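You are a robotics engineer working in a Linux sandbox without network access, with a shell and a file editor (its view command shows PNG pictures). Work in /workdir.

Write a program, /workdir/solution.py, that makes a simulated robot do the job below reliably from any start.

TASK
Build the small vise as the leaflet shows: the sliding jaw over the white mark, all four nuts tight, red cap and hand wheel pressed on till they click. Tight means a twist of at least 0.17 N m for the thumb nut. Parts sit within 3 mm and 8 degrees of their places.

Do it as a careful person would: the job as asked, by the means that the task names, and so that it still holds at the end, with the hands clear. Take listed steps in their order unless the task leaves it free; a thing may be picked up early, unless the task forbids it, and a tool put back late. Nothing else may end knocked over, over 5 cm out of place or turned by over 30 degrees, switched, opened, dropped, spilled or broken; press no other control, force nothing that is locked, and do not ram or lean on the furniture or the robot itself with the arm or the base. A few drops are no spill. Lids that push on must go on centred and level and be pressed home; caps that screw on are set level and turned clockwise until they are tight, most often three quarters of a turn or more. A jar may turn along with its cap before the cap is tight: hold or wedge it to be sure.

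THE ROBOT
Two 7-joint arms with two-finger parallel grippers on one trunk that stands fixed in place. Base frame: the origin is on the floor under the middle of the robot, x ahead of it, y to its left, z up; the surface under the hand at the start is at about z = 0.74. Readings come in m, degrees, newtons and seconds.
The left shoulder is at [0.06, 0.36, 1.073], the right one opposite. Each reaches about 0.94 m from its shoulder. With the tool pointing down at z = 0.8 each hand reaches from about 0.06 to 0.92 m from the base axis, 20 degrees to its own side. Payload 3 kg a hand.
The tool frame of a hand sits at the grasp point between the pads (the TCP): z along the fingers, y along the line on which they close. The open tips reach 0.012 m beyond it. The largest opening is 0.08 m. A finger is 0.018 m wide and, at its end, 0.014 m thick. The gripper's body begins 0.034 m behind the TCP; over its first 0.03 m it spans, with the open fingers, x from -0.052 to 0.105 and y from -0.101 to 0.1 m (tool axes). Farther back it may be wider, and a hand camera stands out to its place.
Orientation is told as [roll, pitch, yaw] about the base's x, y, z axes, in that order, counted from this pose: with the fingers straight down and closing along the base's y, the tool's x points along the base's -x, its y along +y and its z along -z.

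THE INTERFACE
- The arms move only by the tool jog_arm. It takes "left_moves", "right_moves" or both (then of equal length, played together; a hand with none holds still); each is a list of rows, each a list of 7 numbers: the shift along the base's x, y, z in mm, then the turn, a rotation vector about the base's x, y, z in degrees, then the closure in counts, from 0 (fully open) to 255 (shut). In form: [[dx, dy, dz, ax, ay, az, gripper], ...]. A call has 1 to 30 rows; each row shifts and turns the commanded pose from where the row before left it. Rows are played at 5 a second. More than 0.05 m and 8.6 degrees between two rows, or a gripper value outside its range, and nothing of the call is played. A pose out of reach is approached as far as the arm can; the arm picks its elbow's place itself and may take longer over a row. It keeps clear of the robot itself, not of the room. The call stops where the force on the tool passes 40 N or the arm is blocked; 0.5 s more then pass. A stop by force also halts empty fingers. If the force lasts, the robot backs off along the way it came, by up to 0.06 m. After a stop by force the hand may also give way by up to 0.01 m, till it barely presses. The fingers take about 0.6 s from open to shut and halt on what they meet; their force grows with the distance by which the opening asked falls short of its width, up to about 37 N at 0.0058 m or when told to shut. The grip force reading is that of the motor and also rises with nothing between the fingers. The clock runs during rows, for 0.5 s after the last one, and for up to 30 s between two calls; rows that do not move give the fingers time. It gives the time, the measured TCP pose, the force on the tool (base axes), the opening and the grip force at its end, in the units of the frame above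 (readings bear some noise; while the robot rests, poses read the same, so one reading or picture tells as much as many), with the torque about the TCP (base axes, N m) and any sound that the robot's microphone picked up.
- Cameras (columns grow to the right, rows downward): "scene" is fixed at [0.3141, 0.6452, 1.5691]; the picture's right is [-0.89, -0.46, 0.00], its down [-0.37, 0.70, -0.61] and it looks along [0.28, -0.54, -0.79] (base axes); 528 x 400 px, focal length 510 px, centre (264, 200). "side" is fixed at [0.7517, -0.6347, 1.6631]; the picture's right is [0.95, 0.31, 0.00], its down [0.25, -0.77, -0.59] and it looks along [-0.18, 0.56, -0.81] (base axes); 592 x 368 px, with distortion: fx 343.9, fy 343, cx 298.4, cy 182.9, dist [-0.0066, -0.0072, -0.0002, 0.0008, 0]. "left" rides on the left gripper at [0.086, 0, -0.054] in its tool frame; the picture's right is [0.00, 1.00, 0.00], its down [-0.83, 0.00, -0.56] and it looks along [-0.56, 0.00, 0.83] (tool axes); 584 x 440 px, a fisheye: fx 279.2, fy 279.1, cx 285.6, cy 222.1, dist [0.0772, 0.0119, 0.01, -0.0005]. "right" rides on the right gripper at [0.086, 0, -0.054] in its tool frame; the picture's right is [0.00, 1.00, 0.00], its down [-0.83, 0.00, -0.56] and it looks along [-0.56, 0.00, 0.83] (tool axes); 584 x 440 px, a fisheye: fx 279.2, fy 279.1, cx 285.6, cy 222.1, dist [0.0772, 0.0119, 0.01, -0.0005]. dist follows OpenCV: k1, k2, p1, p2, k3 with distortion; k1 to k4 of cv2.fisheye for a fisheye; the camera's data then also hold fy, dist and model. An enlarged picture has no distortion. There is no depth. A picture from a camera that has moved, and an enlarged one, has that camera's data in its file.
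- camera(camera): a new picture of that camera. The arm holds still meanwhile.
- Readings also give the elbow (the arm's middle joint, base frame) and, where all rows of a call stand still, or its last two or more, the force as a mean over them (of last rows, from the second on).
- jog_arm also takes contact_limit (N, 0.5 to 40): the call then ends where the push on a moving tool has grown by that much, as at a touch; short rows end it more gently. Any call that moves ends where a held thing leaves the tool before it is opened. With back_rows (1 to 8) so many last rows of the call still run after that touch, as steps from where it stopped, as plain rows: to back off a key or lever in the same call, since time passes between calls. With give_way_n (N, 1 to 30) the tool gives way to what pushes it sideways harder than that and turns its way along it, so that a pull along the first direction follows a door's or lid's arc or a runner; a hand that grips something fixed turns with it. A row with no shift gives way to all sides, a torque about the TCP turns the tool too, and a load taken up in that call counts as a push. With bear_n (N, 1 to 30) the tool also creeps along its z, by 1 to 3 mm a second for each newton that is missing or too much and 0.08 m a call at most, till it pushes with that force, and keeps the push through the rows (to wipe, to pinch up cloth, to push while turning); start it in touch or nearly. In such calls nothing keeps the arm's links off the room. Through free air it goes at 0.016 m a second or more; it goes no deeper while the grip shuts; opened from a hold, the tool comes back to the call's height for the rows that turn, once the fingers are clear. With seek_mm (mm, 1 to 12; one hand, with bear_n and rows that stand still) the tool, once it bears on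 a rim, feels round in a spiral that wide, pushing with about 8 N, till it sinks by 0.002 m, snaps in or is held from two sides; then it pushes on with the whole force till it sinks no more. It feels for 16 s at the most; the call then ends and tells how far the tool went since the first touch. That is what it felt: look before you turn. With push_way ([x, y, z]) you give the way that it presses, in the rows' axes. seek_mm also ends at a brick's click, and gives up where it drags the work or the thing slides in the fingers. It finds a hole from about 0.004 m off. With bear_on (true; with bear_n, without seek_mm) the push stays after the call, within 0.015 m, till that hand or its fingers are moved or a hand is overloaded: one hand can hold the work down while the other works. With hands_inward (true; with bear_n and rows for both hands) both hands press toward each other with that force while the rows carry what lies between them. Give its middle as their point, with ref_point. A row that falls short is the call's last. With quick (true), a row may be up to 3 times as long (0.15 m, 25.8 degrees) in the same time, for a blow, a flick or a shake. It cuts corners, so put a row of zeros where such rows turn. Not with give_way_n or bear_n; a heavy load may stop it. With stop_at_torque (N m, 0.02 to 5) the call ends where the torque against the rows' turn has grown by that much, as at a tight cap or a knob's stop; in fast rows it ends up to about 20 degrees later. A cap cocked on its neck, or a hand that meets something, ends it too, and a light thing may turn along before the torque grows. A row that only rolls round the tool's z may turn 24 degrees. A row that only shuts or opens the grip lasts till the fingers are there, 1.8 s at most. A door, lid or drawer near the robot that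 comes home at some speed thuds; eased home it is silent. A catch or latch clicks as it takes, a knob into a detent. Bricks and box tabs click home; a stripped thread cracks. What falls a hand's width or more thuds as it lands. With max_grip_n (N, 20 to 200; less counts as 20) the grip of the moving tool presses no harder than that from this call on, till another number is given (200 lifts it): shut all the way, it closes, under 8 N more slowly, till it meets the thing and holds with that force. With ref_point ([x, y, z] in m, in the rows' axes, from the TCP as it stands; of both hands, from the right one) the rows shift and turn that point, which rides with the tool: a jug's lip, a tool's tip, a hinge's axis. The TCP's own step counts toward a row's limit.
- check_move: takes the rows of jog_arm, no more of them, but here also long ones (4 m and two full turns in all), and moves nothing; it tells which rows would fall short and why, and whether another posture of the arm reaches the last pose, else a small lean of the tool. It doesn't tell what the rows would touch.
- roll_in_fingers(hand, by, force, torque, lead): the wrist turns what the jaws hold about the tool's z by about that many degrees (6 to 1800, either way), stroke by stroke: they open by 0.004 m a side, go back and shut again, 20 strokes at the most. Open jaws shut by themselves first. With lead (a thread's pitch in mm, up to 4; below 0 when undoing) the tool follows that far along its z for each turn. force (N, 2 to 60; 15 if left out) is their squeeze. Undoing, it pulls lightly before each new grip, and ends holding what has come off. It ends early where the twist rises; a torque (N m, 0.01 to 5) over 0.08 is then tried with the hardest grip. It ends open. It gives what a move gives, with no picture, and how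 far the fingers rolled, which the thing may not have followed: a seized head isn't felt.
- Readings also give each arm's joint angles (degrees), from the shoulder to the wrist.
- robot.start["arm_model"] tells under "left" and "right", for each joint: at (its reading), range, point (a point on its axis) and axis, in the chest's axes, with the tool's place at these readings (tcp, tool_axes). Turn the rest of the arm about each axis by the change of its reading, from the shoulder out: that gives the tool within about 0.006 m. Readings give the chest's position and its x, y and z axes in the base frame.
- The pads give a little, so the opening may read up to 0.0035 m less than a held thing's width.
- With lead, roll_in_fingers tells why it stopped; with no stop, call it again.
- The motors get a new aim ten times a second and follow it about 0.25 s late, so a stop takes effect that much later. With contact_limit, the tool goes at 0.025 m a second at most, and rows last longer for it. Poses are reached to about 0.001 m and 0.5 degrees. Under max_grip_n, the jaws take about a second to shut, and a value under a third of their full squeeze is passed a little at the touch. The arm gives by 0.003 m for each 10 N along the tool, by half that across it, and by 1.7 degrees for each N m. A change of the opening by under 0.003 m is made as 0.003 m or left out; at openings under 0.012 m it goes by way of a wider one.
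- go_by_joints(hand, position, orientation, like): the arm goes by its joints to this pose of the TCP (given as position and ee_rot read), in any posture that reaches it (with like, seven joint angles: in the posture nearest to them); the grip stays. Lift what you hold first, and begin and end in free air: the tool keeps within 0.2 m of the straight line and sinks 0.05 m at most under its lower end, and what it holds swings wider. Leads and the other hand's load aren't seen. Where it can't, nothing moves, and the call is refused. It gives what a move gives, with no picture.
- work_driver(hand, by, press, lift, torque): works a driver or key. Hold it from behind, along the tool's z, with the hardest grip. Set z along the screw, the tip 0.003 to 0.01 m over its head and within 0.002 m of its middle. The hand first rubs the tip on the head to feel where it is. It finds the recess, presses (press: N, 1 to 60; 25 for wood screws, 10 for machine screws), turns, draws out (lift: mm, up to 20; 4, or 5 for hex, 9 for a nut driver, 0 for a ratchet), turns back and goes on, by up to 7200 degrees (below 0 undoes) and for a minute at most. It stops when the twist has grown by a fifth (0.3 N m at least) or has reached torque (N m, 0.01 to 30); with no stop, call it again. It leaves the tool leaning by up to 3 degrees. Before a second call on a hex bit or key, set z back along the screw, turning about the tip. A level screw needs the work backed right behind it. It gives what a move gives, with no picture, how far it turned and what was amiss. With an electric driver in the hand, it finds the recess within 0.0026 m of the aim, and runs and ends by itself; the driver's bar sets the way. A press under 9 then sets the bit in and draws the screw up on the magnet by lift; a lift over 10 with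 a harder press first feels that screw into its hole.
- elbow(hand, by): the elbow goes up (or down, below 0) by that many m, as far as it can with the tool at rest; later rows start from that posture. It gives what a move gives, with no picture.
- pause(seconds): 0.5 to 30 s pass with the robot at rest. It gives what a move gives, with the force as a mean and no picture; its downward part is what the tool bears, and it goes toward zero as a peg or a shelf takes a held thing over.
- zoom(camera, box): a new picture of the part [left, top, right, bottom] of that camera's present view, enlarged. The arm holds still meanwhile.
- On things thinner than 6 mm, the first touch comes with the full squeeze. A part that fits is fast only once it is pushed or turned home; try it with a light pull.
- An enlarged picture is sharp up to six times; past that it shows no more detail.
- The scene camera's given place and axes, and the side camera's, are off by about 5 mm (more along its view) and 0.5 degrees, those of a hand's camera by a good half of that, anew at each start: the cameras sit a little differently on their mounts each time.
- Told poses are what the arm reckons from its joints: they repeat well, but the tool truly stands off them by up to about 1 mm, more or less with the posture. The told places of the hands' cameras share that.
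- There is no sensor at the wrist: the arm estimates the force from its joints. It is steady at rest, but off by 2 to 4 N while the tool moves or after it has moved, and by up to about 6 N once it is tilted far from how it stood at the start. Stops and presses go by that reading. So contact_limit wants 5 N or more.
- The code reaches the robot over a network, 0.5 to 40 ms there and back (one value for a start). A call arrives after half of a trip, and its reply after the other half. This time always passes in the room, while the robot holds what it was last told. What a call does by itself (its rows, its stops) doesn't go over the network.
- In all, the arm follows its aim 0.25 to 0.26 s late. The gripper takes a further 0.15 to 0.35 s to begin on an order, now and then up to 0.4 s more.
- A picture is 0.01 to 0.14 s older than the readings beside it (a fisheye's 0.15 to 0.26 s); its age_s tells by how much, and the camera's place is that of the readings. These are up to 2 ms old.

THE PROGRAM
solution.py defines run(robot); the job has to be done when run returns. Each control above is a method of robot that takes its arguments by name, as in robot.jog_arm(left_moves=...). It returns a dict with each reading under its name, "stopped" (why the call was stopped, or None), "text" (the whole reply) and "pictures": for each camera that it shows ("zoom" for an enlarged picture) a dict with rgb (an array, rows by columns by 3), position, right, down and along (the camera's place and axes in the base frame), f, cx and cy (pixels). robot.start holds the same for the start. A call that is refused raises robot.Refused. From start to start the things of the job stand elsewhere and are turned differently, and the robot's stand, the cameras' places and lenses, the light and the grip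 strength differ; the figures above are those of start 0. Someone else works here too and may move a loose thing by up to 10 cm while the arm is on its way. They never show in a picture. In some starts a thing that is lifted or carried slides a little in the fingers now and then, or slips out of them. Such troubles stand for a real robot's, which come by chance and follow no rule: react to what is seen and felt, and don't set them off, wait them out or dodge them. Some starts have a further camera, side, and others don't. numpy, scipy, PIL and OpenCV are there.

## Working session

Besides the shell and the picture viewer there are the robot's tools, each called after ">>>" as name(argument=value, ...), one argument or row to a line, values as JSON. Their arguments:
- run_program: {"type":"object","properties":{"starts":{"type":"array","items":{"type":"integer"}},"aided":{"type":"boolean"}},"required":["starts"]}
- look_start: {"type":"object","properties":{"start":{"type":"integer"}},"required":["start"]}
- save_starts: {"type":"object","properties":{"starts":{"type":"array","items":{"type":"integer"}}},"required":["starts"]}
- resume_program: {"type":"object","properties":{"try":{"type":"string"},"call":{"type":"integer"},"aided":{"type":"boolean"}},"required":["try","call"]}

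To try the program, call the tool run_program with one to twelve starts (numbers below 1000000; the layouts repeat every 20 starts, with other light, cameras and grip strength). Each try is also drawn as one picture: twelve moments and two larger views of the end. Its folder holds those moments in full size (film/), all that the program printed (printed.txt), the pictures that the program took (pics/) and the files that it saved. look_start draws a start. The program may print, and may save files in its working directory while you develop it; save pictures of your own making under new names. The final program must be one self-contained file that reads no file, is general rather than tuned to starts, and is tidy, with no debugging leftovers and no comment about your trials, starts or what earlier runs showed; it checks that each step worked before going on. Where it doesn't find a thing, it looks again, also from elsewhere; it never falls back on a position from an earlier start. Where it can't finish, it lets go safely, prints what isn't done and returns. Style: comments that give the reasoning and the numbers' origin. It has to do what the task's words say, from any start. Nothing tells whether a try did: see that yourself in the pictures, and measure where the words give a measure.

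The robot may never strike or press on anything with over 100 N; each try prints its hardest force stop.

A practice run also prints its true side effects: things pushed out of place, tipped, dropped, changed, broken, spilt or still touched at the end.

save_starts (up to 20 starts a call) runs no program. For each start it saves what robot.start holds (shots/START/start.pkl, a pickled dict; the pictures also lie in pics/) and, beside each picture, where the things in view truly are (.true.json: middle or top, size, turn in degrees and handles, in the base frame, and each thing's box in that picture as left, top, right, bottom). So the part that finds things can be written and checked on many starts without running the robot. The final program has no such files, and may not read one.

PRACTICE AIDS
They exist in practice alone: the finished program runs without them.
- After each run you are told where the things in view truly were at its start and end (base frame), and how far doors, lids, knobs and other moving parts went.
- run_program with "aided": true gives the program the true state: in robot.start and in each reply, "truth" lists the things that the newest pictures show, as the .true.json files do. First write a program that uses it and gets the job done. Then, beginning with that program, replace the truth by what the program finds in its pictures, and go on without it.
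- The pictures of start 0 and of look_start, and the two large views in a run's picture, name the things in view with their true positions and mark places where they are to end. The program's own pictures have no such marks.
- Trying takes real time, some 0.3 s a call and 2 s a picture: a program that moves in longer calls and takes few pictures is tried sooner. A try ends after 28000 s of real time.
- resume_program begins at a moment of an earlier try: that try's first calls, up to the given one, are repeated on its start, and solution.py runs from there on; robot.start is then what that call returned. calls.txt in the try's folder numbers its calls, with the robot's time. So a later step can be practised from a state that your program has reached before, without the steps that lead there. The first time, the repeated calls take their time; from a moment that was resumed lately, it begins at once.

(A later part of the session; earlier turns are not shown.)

View /workdir/pics/m.png

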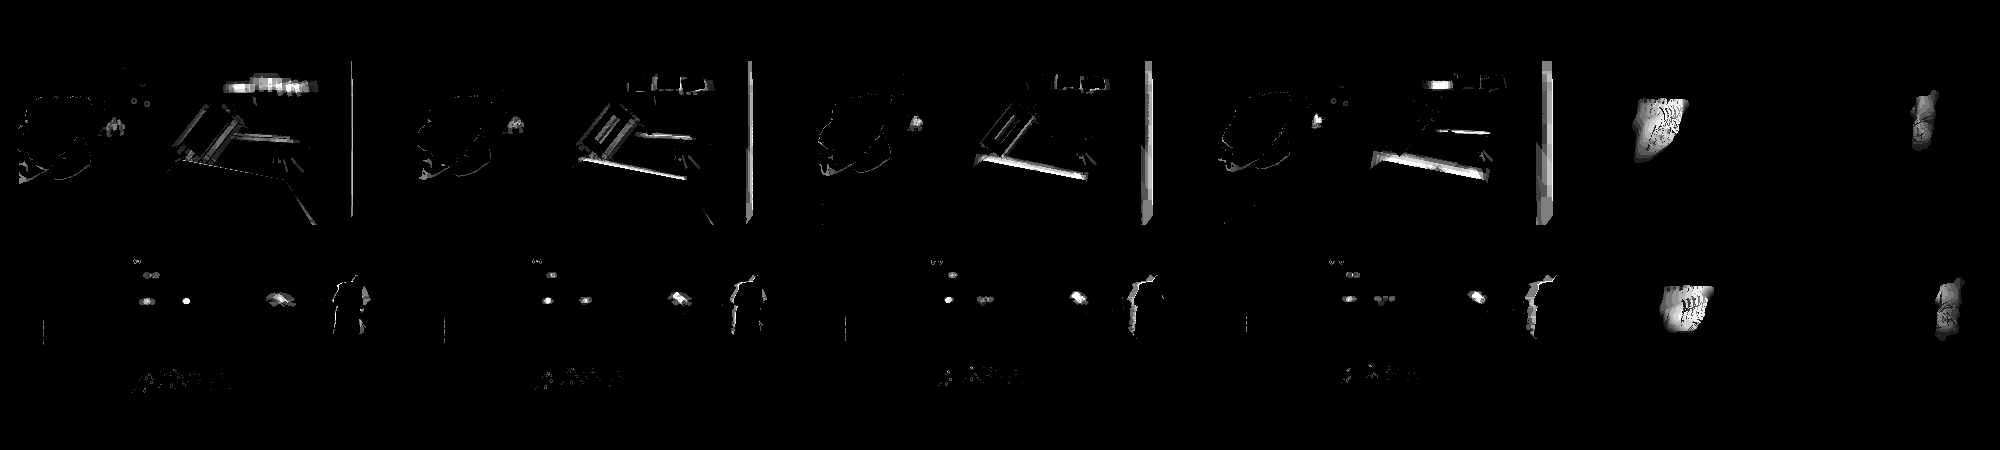

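```bash
cd /workdir && cat src/00_head.py src/10_geometry.py
```

```text
"""Builds the small vise in the order of its leaflet.

Every thing is found by fitting a model of its edges to pictures of the hand cameras.
"""
from dataclasses import dataclass, field
from functools import cached_property, lru_cache

import cv2
import numpy as np
from numpy.linalg import inv, norm
from scipy.spatial.transform import Rotation
# ---------------------------------------------------------------------------------------------
# Geometry. Lengths are in mm, angles in degrees, poses are 4 x 4 matrices.
# ---------------------------------------------------------------------------------------------

X, Y, Z = np.eye(3)


def frame(rot=None, at=(0, 0, 0)):
    pose = np.eye(4)
    if rot is not None:
        pose[:3, :3] = rot
    pose[:3, 3] = at
    return pose


def shift(x=0.0, y=0.0, z=0.0):
    return frame(None, (x, y, z))


def moved(pose, by):
    """The pose shifted along the base's axes."""
    return frame(pose[:3, :3], pose[:3, 3] + by)


def turn(vector):
    return Rotation.from_rotvec(np.asarray(vector, float), degrees=True).as_matrix()


def turn_of(rot):
    return Rotation.from_matrix(rot).as_rotvec(degrees=True)


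def unit(v):
    return v / (norm(v, axis=-1, keepdims=True) + 1e-12)


def angle(a, b):
    return float(np.degrees(np.arccos(np.clip(unit(a) @ unit(b), -1, 1))))


def wrap(degrees):
    return (degrees + 180) % 360 - 180


def swing(a, b):
    """The smallest turn that takes direction a to direction b."""
    axis = np.cross(a, b)
    if norm(axis) < 1e-9:
        axis = np.cross(a, X if abs(a[0]) < 0.9 else Y)
    return turn(unit(axis) * angle(a, b))


def heading(v):
    return float(np.degrees(np.arctan2(v[1], v[0])))


def place(pose, points):
    return np.asarray(points, float) @ pose[:3, :3].T + pose[:3, 3]


def unplace(pose, points):
    return (np.asarray(points, float) - pose[:3, 3]) @ pose[:3, :3]


def grid(*axes):
    return np.stack(np.meshgrid(*axes, indexing="ij"), -1).reshape(-1, len(axes))


def sphere(count):
    """Evenly spread directions (a Fibonacci spiral)."""
    k = np.arange(count) + 0.5
    z, a = 1 - 2 * k / count, k * np.pi * (3 - 5 ** 0.5)
    return np.c_[np.sqrt(1 - z * z) * np.cos(a), np.sqrt(1 - z * z) * np.sin(a), z]


class Shape:
    """A rigid thing: boxes and upright rods for its bulk, lines and rings for what a camera sees."""

    def __init__(self, step=2.0):
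        self.step = step                                      # between the points of an edge
        self.boxes, self.rods = np.zeros((0, 2, 3)), np.zeros((0, 5))
        self.points, self.tangents = np.zeros((0, 3)), np.zeros((0, 3))
        self.outlined = []                                    # rods whose flanks show as edges

    def box(self, x, y, z):
        self.boxes = np.r_[self.boxes, [np.sort([x, y, z]).T]]
        return self

    def rod(self, radius, z, at=(0, 0), outline=True):
        self.rods = np.r_[self.rods, [[*at, radius, *z]]]
        if outline:
            self.outlined.append((*at, radius, *z))
        return self

    def _spread(self, length):
        count = max(1, round(length / self.step))
        return (np.arange(count)[:, None] + 0.5) / count

    def line(self, *corners):
        for a, b in zip(np.array(corners[:-1], float), np.array(corners[1:], float)):
            points = a + self._spread(norm(b - a)) * (b - a)
            self.points = np.r_[self.points, points]
            self.tangents = np.r_[self.tangents, np.tile(unit(b - a), (len(points), 1))]
        return self

    def loop(self, corners, z):
        return self.line(*[(x, y, z) for x, y in list(corners) + [corners[0]]])

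    def uprights(self, corners, z):
        for x, y in corners:
            self.line((x, y, z[0]), (x, y, z[1]))
        return self

    def prism(self, corners, z):
        return self.loop(corners, z[0]).loop(corners, z[1]).uprights(corners, z)

    def ring(self, radius, z, at=(0, 0), count=12):
        a = 2 * np.pi * self._spread(max(2 * np.pi * radius, count * self.step))
        self.points = np.r_[self.points, np.c_[radius * np.cos(a), radius * np.sin(a), 0 * a] + [*at, z]]
        self.tangents = np.r_[self.tangents, np.c_[-np.sin(a), np.cos(a), 0 * a]]
        return self

    def edges(self, eye):
        """Points and directions of the edges that show from eye (in the shape's own frame)."""
        points, tangents = [self.points], [self.tangents]
        for x, y, radius, z0, z1 in self.outlined:
            away = eye[:2] - (x, y)
            if norm(away) > 0.25 * norm(eye):                 # seen end-on, a flank is no edge
                z = z0 + self._spread(z1 - z0) * (z1 - z0)
                for side in (-1, 1):
                    a = np.arctan2(away[1], away[0]) + side * np.arccos(min(1, radius / norm(away)))
                    points.append(np.c_[0 * z + x + radius * np.cos(a), 0 * z + y + radius * np.sin(a), z])
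                    tangents.append(np.tile(Z, (len(z), 1)))
        points, tangents = np.vstack(points), np.vstack(tangents)
        shown = ~self.hides(points, eye, -0.25)
        shown &= np.abs(np.sum(unit(eye - points) * tangents, 1)) < 0.95
        return points[shown], tangents[shown]

    def hides(self, points, eye, grow):
        """Which points' lines of sight pass through the bulk, grown by so much."""
        ray = eye - points + 1e-9
        hidden = np.zeros(len(points), bool)
        if len(self.boxes):
            a = (self.boxes[:, None, 0] - grow - points) / ray
            b = (self.boxes[:, None, 1] + grow - points) / ray
            first, last = np.minimum(a, b).max(2), np.maximum(a, b).min(2)
            hidden |= (np.maximum(first, 0) < np.minimum(last, 1)).any(0)
        if len(self.rods):
            off = points[:, :2] - self.rods[:, None, :2]
            qa, qb = np.sum(ray[:, :2] ** 2, 1), np.sum(off * ray[:, :2], 2)
            root = qb ** 2 - qa * (np.sum(off ** 2, 2) - (self.rods[:, 2:3] + grow) ** 2)
            root = np.sqrt(np.maximum(root, 0))
            a = (self.rods[:, 3:4] - grow - points[:, 2]) / ray[:, 2]
            b = (self.rods[:, 4:5] + grow - points[:, 2]) / ray[:, 2]
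            first = np.maximum(np.maximum((-qb - root) / qa, np.minimum(a, b)), 0)
            hidden |= (first < np.minimum(np.minimum((-qb + root) / qa, np.maximum(a, b)), 1)).any(0)
        return hidden

    def distance(self, points):
        """Signed distance of points from the bulk."""
        best = np.full(len(points), np.inf)
        for low, high in self.boxes:
            d = np.maximum(low - points, points - high)
            best = np.minimum(best, norm(np.maximum(d, 0), axis=1) + np.minimum(d.max(1), 0))
        for x, y, radius, z0, z1 in self.rods:
            a = np.hypot(points[:, 0] - x, points[:, 1] - y) - radius
            b = np.maximum(z0 - points[:, 2], points[:, 2] - z1)
            best = np.minimum(best, np.hypot(np.maximum(a, 0), np.maximum(b, 0)) + np.minimum(np.maximum(a, b), 0))
        return best

    def surface(self, step):
        """Points about so far apart all over the bulk's outside."""
        def ticks(a, b):
            return np.linspace(a, b, int(np.ceil((b - a) / step)) + 1)

        points = [grid(*[ticks(a, b) for a, b in box.T]) for box in self.boxes]
        for x, y, radius, z0, z1 in self.rods:
            for r in ticks(0, radius):
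                a, z = grid(np.linspace(0, 2 * np.pi, 4 * int(1 + 1.6 * r / step), endpoint=False), ticks(z0, z1)).T
                points.append(np.c_[x + r * np.cos(a), y + r * np.sin(a), z])
        points = np.unique(np.vstack(points).round(3), axis=0)
        return points[self.distance(points) > -0.01]

    @cached_property
    def skin(self):
        return self.surface(2 * self.step) if len(self.boxes) + len(self.rods) else self.points

    @cached_property
    def middle(self):
        return (self.skin.min(0) + self.skin.max(0)) / 2

    @cached_property
    def corners(self):
        return grid(*np.c_[self.skin.min(0), self.skin.max(0)])

    @cached_property
    def radius(self):
        return norm(self.skin - self.middle, axis=1).max()


def oblong(x, y):
    return [(-x, -y), (x, -y), (x, y), (-x, y)]


def mirrored(half):
    """A closed outline from its half on the +y side."""
    return list(half) + [(x, -y) for x, y in half[::-1]]
```

```bash
cd /workdir && cat src/20_shapes.py src/30_vision.py
```

```text
# ---------------------------------------------------------------------------------------------
# The things' shapes. Their sizes were measured in close-up pictures, to about 0.2 mm.
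# ---------------------------------------------------------------------------------------------

TABLE = 740.0        # the top's height, as the task tells it
BOARD = 16.0         # the boards' thickness
WAYS = 42.0          # the bed's top above the table
STUD_X, STUD_Y = 84.0, 26.0
SEAT = 29.2          # the floor of the spindle's two seats


def bed_shape():
    """Origin under its middle, x towards the short studs."""
    top, floor = 41.3, 12.2
    s = Shape(3.0).box((-100, 100), (-42, 42), (0, floor)).box((-100, -82.5), (-42, 42), (0, top))
    s.box((-100, -66.4), (-42, 42), (0, SEAT)).box((67.1, 100), (-42, 42), (0, SEAT))
    s.loop(oblong(100, 41.8), 1.5).uprights(oblong(100, 41.8), (1.5, top))
    for k in (-1, 1):
        s.box((-100, 100), (22 * k, 42 * k), (0, top)).box((67.1, 100), (11.3 * k, 42 * k), (0, top))
        for x in ((-100, -66.4), (67.1, 78.6), (88.7, 100)):
            s.box(x, (7.1 * k, 42 * k), (0, top))
        s.loop([(-99.8, 23.1 * k), (99.8, 23.1 * k), (99.8, 41.2 * k), (-99.8, 41.2 * k)], WAYS)
        for rim in ([(-100, 23), (-100, 0)], [(-66.4, 22), (-66.4, 7.1), (-82.5, 7.1), (-82.5, 0)],
                    [(67.1, 22), (67.1, 7.1), (78.6, 7.1), (78.6, 11.3), (88.7, 11.3), (88.7, 7.1),
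                     (100, 7.1), (100, 23)]):
            s.line(*[(x, y * k, top) for x, y in rim])
        for x, tip in ((-STUD_X, 79), (STUD_X, 63)):
            s.rod(2.9, (top, tip - 0.6), (x, STUD_Y * k)).ring(2.5, tip, (x, STUD_Y * k))
    return s


def spindle_shape():
    """Origin in the collar, z towards the stub."""
    s = Shape(6.0).rod(6, (-163.5, -148)).rod(5.4, (-148, -19)).rod(6, (-19, 29))
    s.rod(10, (-4, 4)).rod(3.9, (29, 47.5))
    for radius, z in ((6, -163.5), (5.8, -148), (5.8, -19), (10, -4), (10, 4), (6, 29), (3.9, 47.5)):
        s.ring(radius, z, count=24)
    return s


def cradle_shape():
    """The two cradles on the jaw board, in the frame of the spindle that lies in them."""
    return Shape(2.0).box((-12, 12), (-14, 0), (-133, -122)).box((-12, 12), (-14, 0), (-23, -12))


def jaw_shape(back, front, holes, bore):
    """Origin under the holes, x towards the T-slot, which is 8 deep behind lips of 3."""
    s = Shape(2.5).box((back, front - 8), (-40, 40), (0, 30)).box((back, front), (-40, 40), (0, 6))
    corners = mirrored([(back, 40), (front, 40)])
    s.loop(corners, 0).uprights(corners, (0, 30))
    s.loop(mirrored([(back, 40), (front, 40), (front, 23.7), (front - 3, 23.7), (front - 3, 28.6),
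                     (front - 8, 28.6)]), 30)
    s.line((front, -23.7, 30), (front, -23.7, 6), (front, 23.7, 6), (front, 23.7, 30))
    for k in (-1, 1):
        s.box((back, front), (28.6 * k, 40 * k), (0, 30)).box((front - 3, front), (23.7 * k, 40 * k), (0, 30))
    for y in holes:
        s.ring(bore, 30, (0, y)).ring(bore, 0, (0, y))
    return s


def keep_shape():
    s = Shape(2.5).box((-16, 16), (-40, 40), (0, 14)).prism(oblong(15.9, 40), (0, 14))
    for y in (-STUD_Y, STUD_Y):
        s.ring(3.8, 14, (0, y)).ring(3.8, 0, (0, y))
    return s


def saddle_shape():
    """Origin under the post, its slot along x."""
    s = Shape(2.0).box((-13, 13), (-21.5, 21.5), (25.5, 32.4)).box((-11.8, 11.8), (-20.3, 20.3), (25.5, 33.6))
    s.rod(6, (33.6, 64.5)).ring(6, 33.6).ring(6, 64.5).ring(4.5, 66)
    s.loop(oblong(13, 21.5), 32.4).loop(oblong(11.8, 20.3), 33.6)
    for k in (-1, 1):
        s.box((-13, 13), (6.4 * k, 21.5 * k), (0, 32.4)).line((-13, 21.5 * k, 0.8), (13, 21.5 * k, 0.8))
        s.line(*[(13 * k, y, z) for y, z in ((-21.5, 32.4), (-21.5, 0.8), (-6.4, 0.8), (-6.4, 25.5),
                                             (6.4, 25.5), (6.4, 0.8), (21.5, 0.8), (21.5, 32.4))])
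    return s


def face_shape():
    """Origin under the back of the flange, x towards the side that grips."""
    s = Shape(2.0).box((0, 3.5), (-28, 28), (0, 24)).box((0, 11.9), (-23, 23), (0, 24))
    return s.prism(mirrored([(0, 28), (3.5, 28), (3.5, 23), (11.9, 23)]), (0, 24))


def nut_shape():
    """Origin under the hub."""
    s = Shape(1.5).rod(12, (5, 15)).rod(7.4, (0, 5))
    for radius, z in ((12, 15), (12, 5), (7.4, 5), (7.4, 0), (4.05, 15), (4.05, 0)):
        s.ring(radius, z)
    return s


def cap_shape():
    """Origin in its mouth."""
    s = Shape(1.5).rod(11, (0, 12)).rod(9, (0, 14), outline=False)
    return s.ring(11, 0).ring(11, 12).ring(9, 14).ring(6.5, 0)


def wheel_shape():
    """Origin in the mouth of the hub."""
    s = Shape(2.5).rod(26.7, (13.5, 24.5)).rod(25.2, (12, 26), outline=False).rod(9.5, (0, 12))
    for radius, z in ((26.7, 13.5), (26.7, 24.5), (25.2, 12), (25.2, 26), (9.5, 0), (9.5, 12), (5, 0), (9, 26)):
        s.ring(radius, z)
    return s


def board_shape(x, y):
    return Shape(5.0).box((-x, x), (-y, y), (0, BOARD)).prism(oblong(x, y), (0, BOARD))


def leaflet_shape():
    """An A3 card with the room behind it. Origin in its lower edge, z up its slant."""
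    return Shape(10.0).box((0, 60), (-210, 210), (0, 297))


@lru_cache(maxsize=None)
def hand_shape(gap, whole=True):
    """The hand in its tool frame, from the task's figures and side views of it.

    Less than whole, it is just what the hand's own camera sees."""
    s = Shape(4.0).box((-20, 20), (-102, 102), (-100, -34))
    for k in (-1, 1):
        for width, thick, z in ((9.2, 14.5, (-7, 12)), (10, 19, (-15, -7)), (10.5, 23, (-23, -15)),
                                (10.5, 27, (-34, -23))):
            s.box((-width, width), (k * gap / 2, k * (gap / 2 + thick)), z)
    if whole:
        s.box((-52, -20), (-17, 17), (-100, -47)).box((66, 106), (-22, 22), (-100, -47))
        s.box((-32, 90), (-32, 32), (-125, -70)).box((-45, 45), (-90, 90), (-170, -100))
        s.rod(95, (-300, -170))
    return s


def finger_edges(gap):
    """The lines of the fingers and of the hand's body that show well in its camera."""
    s = Shape(3.0).line((18, -45, -36.1), (18, 45, -36.1))
    s.step = 1.0                                              # the one long line is not to outvote the fingers
    for a, b in (((9.55, 1.5, 8.67), (9.71, 13.0, 8.75)), ((9.55, 9.46, 7.5), (9.67, 9.41, -6.0)),
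                 ((8.5, 8.05, -6.83), (-6.0, 7.99, -6.91)), ((-7.07, 7.3, -6.97), (-6.98, 1.0, -6.83)),
                 ((9.33, 14.44, 7.0), (9.6, 14.39, -6.0)), ((9.77, 14.0, -6.88), (9.9, 10.0, -6.97)),
                 ((-8.32, 8.86, -8.32), (-9.49, 16.43, -21.38))):
        for k in (-1, 1):
            s.line(*[(x, k * (y + gap / 2), z) for x, y, z in (a, b)])
    return s
# ---------------------------------------------------------------------------------------------
# Seeing: a shape's edges are projected into pictures and drawn onto the edges that show there.
# ---------------------------------------------------------------------------------------------

BINS = 8             # directions in which edges are told apart while searching

# The materials' hues as log(red / green), log(blue / green), measured against the hand's own grey.
HUES = {"table": [(-0.18, -0.12)], "wood": [(0.14, -0.27), (0.17, -0.35)], "grey": [(-0.02, 0.02)],
        "blue": [(-0.22, 0.48), (-0.5, 0.7)], "denim": [(-0.22, 0.22)], "red": [(0.55, 0.0), (1.0, -0.1)],
        "brass": [(0.02, -0.5), (0.2, -0.58), (0.35, -0.75)], "copper": [(0.33, -0.23), (0.48, -0.4), (0.62, -0.62)]}
MATERIALS = [None, *HUES]


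def sample(image, uv, how=cv2.INTER_LINEAR):
    """The image's values at pixel places of any shape; zero outside."""
    flat = np.float32(uv).reshape(-1, 2)
    flat = np.r_[flat, np.zeros((-len(flat) % 512 or 512, 2), np.float32)].reshape(-1, 512, 2)
    values = cv2.remap(image, flat, None, how).reshape(-1, *image.shape[2:])
    return values[:uv.size // 2].reshape(*uv.shape[:-1], *image.shape[2:])


class View:
    """An enlarged (so undistorted) picture from a camera at pose, on a hand at tool with fingers gap apart."""

    def __init__(self, picture, pose, tool, gap, grey):
        self.rgb, self.f, self.grey = picture["rgb"], picture["f"], grey
        self.centre = np.array([picture["cx"], picture["cy"]]) - 0.5    # told from the pixels' corners
        self.pose, self.eye, self.tool, self.gap = pose, pose[:3, 3], tool, gap

    def project(self, points):
        local = unplace(self.pose, points)
        return local[..., :2] / np.maximum(local[..., 2:], 1) * self.f + self.centre

    def scale(self, point):
        """Pixels per mm at that point."""
        return self.f / max(unplace(self.pose, point)[2], 30)

    @cached_property
    def free(self):
        """Where the picture shows something other than the camera's own hand."""
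        mask = np.zeros(self.rgb.shape[:2], np.uint8)
        mask[3:-3, 3:-3] = 1
        for low, high in hand_shape(round(self.gap), False).boxes if self.tool is not None else ():
            corners = grid(*np.c_[low - 0.5, high + 0.5])
            cv2.fillConvexPoly(mask, cv2.convexHull(np.int32(self.project(place(self.tool, corners)))), 0)
        return mask

    def shows(self, points, others=()):
        """Which points are in the picture and not behind the hand or one of the other things."""
        shown = sample(self.free, self.project(points), cv2.INTER_NEAREST) > 0
        if shown.any():
            middle = points[shown].mean(0)
            spread = norm(points[shown] - middle, axis=1).max()
            for thing in others:
                if norm(np.cross(thing.middle - middle, unit(self.eye - middle))) < spread + thing.shape.radius:
                    shown &= ~thing.shape.hides(unplace(thing.pose, points), unplace(thing.pose, self.eye), -1.0)
        return shown

    @cached_property
    def labels(self):
        """The number of the material whose hue is nearest, for each pixel that is not on the hand."""
        light = np.log((cv2.GaussianBlur(np.float32(self.rgb), (0, 0), 1.2) + 4) / np.float32(self.grey + 4))
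        cells = np.int32(np.clip((light[..., ::2] - light[..., 1:2]) * 50 + 64.5, 0, 127))
        hues = np.array([(*hue, k) for k, name in enumerate(HUES, 1) for hue in HUES[name]])
        nearest = norm(grid(*[(np.arange(128) - 64) / 50] * 2)[:, None] - hues[:, :2], axis=2).argmin(1)
        return np.uint8(hues[nearest, 2]).reshape(128, 128)[cells[..., 0], cells[..., 1]] * self.free

    def materials(self, points):
        """The material that shows at each point; 0 where the picture doesn't hold it."""
        return sample(self.labels, self.project(points), cv2.INTER_NEAREST)

    @lru_cache(maxsize=6)
    def tensor(self):
        """Products of the colour gradients, in units of the faintest edge that counts."""
        smooth = cv2.GaussianBlur(np.float32(self.rgb), (0, 0), 0.9)
        dx, dy = cv2.Sobel(smooth, -1, 1, 0) / 8, cv2.Sobel(smooth, -1, 0, 1) / 8
        tensor = np.dstack([(dx * dx).mean(2), (dx * dy).mean(2), (dy * dy).mean(2)])
        grain = np.sqrt(np.percentile(tensor[..., 0] + tensor[..., 2], 30))
        return tensor / (0.6 + 1.6 * grain) ** 2

    @staticmethod
    def _across(tensor, nx, ny):
        """The strength of edges with that normal; edges that run another way count as none."""
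        across = tensor[..., 0] * nx ** 2 + 2 * tensor[..., 1] * nx * ny + tensor[..., 2] * ny ** 2
        return np.sqrt(np.maximum(across, 0)), across > 0.85 * (tensor[..., 0] + tensor[..., 2])

    def nearest_edges(self, uv, normals, reach):
        """For each place, how far along its normal the likeliest edge lies, and how clear it is (0 to 1)."""
        steps = np.arange(-int(reach) - 2, int(reach) + 3)
        tensor = sample(self.tensor(), uv[:, None] + normals[:, None] * steps[:, None], cv2.INTER_CUBIC)
        strength, parallel = self._across(tensor, normals[:, :1], normals[:, 1:])
        before, here, after = strength[:, :-2], strength[:, 1:-1], strength[:, 2:]
        peaks = (here > before) & (here >= after) & (here > 1) & parallel[:, 1:-1]
        offsets = steps[1:-1] + peaks * 0.5 * (before - after) / np.minimum(before - 2 * here + after, -1e-6)
        odds = peaks * np.sqrt(np.minimum(here, 12)) * np.exp(-0.5 * (offsets / (0.6 * reach)) ** 2)
        best = np.arange(len(uv)), odds.argmax(1)
        return offsets[best], (odds[best] > 0.05) * np.clip(here[best] / 3, 0, 1)

    @lru_cache(maxsize=8)
    def edge_maps(self, slack):
        """For each of the BINS normals, how near (within slack pixels) a clear edge is."""
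        disc = cv2.getStructuringElement(cv2.MORPH_ELLIPSE, (slack | 1, slack | 1))
        layers = []
        for a in np.arange(BINS) * np.pi / BINS:
            strength, parallel = self._across(self.tensor(), np.float32(np.cos(a)), np.float32(np.sin(a)))
            layer = cv2.dilate(np.clip((strength - 1) / 4, 0, 1) * parallel * self.free, disc)
            layers.append(np.uint8(255 * cv2.GaussianBlur(layer, (0, 0), 0.4 * slack)))
        return np.array(layers)

    def outline(self, shape, pose, others=()):
        """The shape's edges that show: points in its own frame, and their normals in the picture."""
        points, tangents = shape.edges(unplace(pose, self.eye))
        shown = self.shows(place(pose, points), others)
        points, tangents = points[shown], tangents[shown]
        along = unit(self.project(place(pose, points + 0.1 * tangents)) - self.project(place(pose, points)))
        return points, along[:, ::-1] * (-1, 1)


def fit(shape, pose, views, others=(), reach=4.0, slack=(10, 10, 10, 15, 15, 15), pivot=None):
    """Draws the shape from pose onto edges up to reach mm off. Gives the pose and the share that matches.

    slack is how far it is expected to shift and turn along and about the axes of pivot. Each of several
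    views may also be shifted a little, since their places are only known to about 0.2 degrees."""
    pivot = frame(None, place(pose, shape.middle)) if pivot is None else pivot
    inner = inv(pivot) @ pose
    spread = np.r_[slack, np.repeat([view.f * (0.003 if len(views) > 1 else 1e-6) for view in views], 2)]
    state = np.zeros(len(spread))

    def posed(x):
        return pivot @ frame(turn(x[3:6]), x[:3]) @ inner

    def matches(share):
        """For every edge point: how its pixel moves with the state, its miss, its clarity, the reach."""
        now = posed(state)
        nudged = [posed(state + 0.01 * step) for step in np.eye(len(state))[:6]]
        for k, view in enumerate(views):
            points, normals = view.outline(shape, now, others)
            pixels = max(1.5, share * reach * view.scale(pivot[:3, 3]))
            uv = view.project(place(now, points))
            slopes = np.zeros((len(points), len(state)))
            slopes[:, :6] = np.array([np.sum((view.project(place(p, points)) - uv) * normals, 1) for p in nudged]).T / 0.01
            slopes[:, 6 + 2 * k:8 + 2 * k] = normals
            misses, clear = view.nearest_edges(uv + state[6 + 2 * k:8 + 2 * k], normals, pixels)
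            yield slopes, misses, clear, np.full(len(points), pixels)

    for share in (1, 0.7, 0.45, 0.3, 0.18, 0.1, 0):
        slopes, misses, clear, pixels = (np.concatenate(column) for column in zip(*matches(share)))
        step = np.zeros(len(state))
        for tolerance in (0.8, 0.4, 0.25):                   # reweighted, so that stray edges drop out
            weights = clear / (1 + ((misses - slopes @ step) / (tolerance * pixels)) ** 2) / (1 + 0.6 * pixels) ** 2
            step = np.linalg.solve(slopes.T @ (slopes * weights[:, None]) + np.diag(spread ** -2.0),
                                   slopes.T @ (weights * misses) - state / spread ** 2)
        state += step
    _, misses, clear, _ = (np.concatenate(column) for column in zip(*matches(0)))
    return posed(state), float(np.sum(clear * np.exp(-0.5 * (misses / 0.9) ** 2)) / (len(misses) + 8))


def search(shape, poses, views, shifts, slack, others=(), count=3):
    """Tries each of the poses at each of the shifts. Gives the few that lie best on edges within slack mm."""
    middle = place(poses[0], shape.middle)
    scores, totals = np.zeros((len(poses), len(shifts))), np.full(len(poses), 10.0)
    for view in views:
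        maps = view.edge_maps(int(np.clip(round(slack * view.scale(middle)), 1, 14)))
        size = np.array(maps.shape[:0:-1])
        moves = np.int32(np.round(view.project(middle + shifts) - view.project(middle)))
        for k, pose in enumerate(poses):
            points, normals = view.outline(shape, pose, others)
            every = len(points) // 70 + 1
            uv, normals = np.int32(np.round(view.project(place(pose, points[::every])))), normals[::every]
            bins = np.int32(np.round(np.arctan2(normals[:, 1], normals[:, 0]) / np.pi * BINS)) % BINS
            u, v = (np.clip(uv[:, i, None] + moves[:, i], 0, size[i] - 1) for i in (0, 1))
            scores[k] += every * maps[bins[:, None], v, u].sum(0) / 255
            totals[k] += every * len(uv)
    scores /= totals[:, None]
    best = []
    for flat in np.argsort(-scores, axis=None)[:3000]:
        pose = moved(poses[flat // len(shifts)], shifts[flat % len(shifts)])
        if all(np.abs(place(pose, shape.corners) - place(other, shape.corners)).max() > 2.5 * slack for other in best):
            best.append(pose)
            if len(best) == count:
                break
    return best
```

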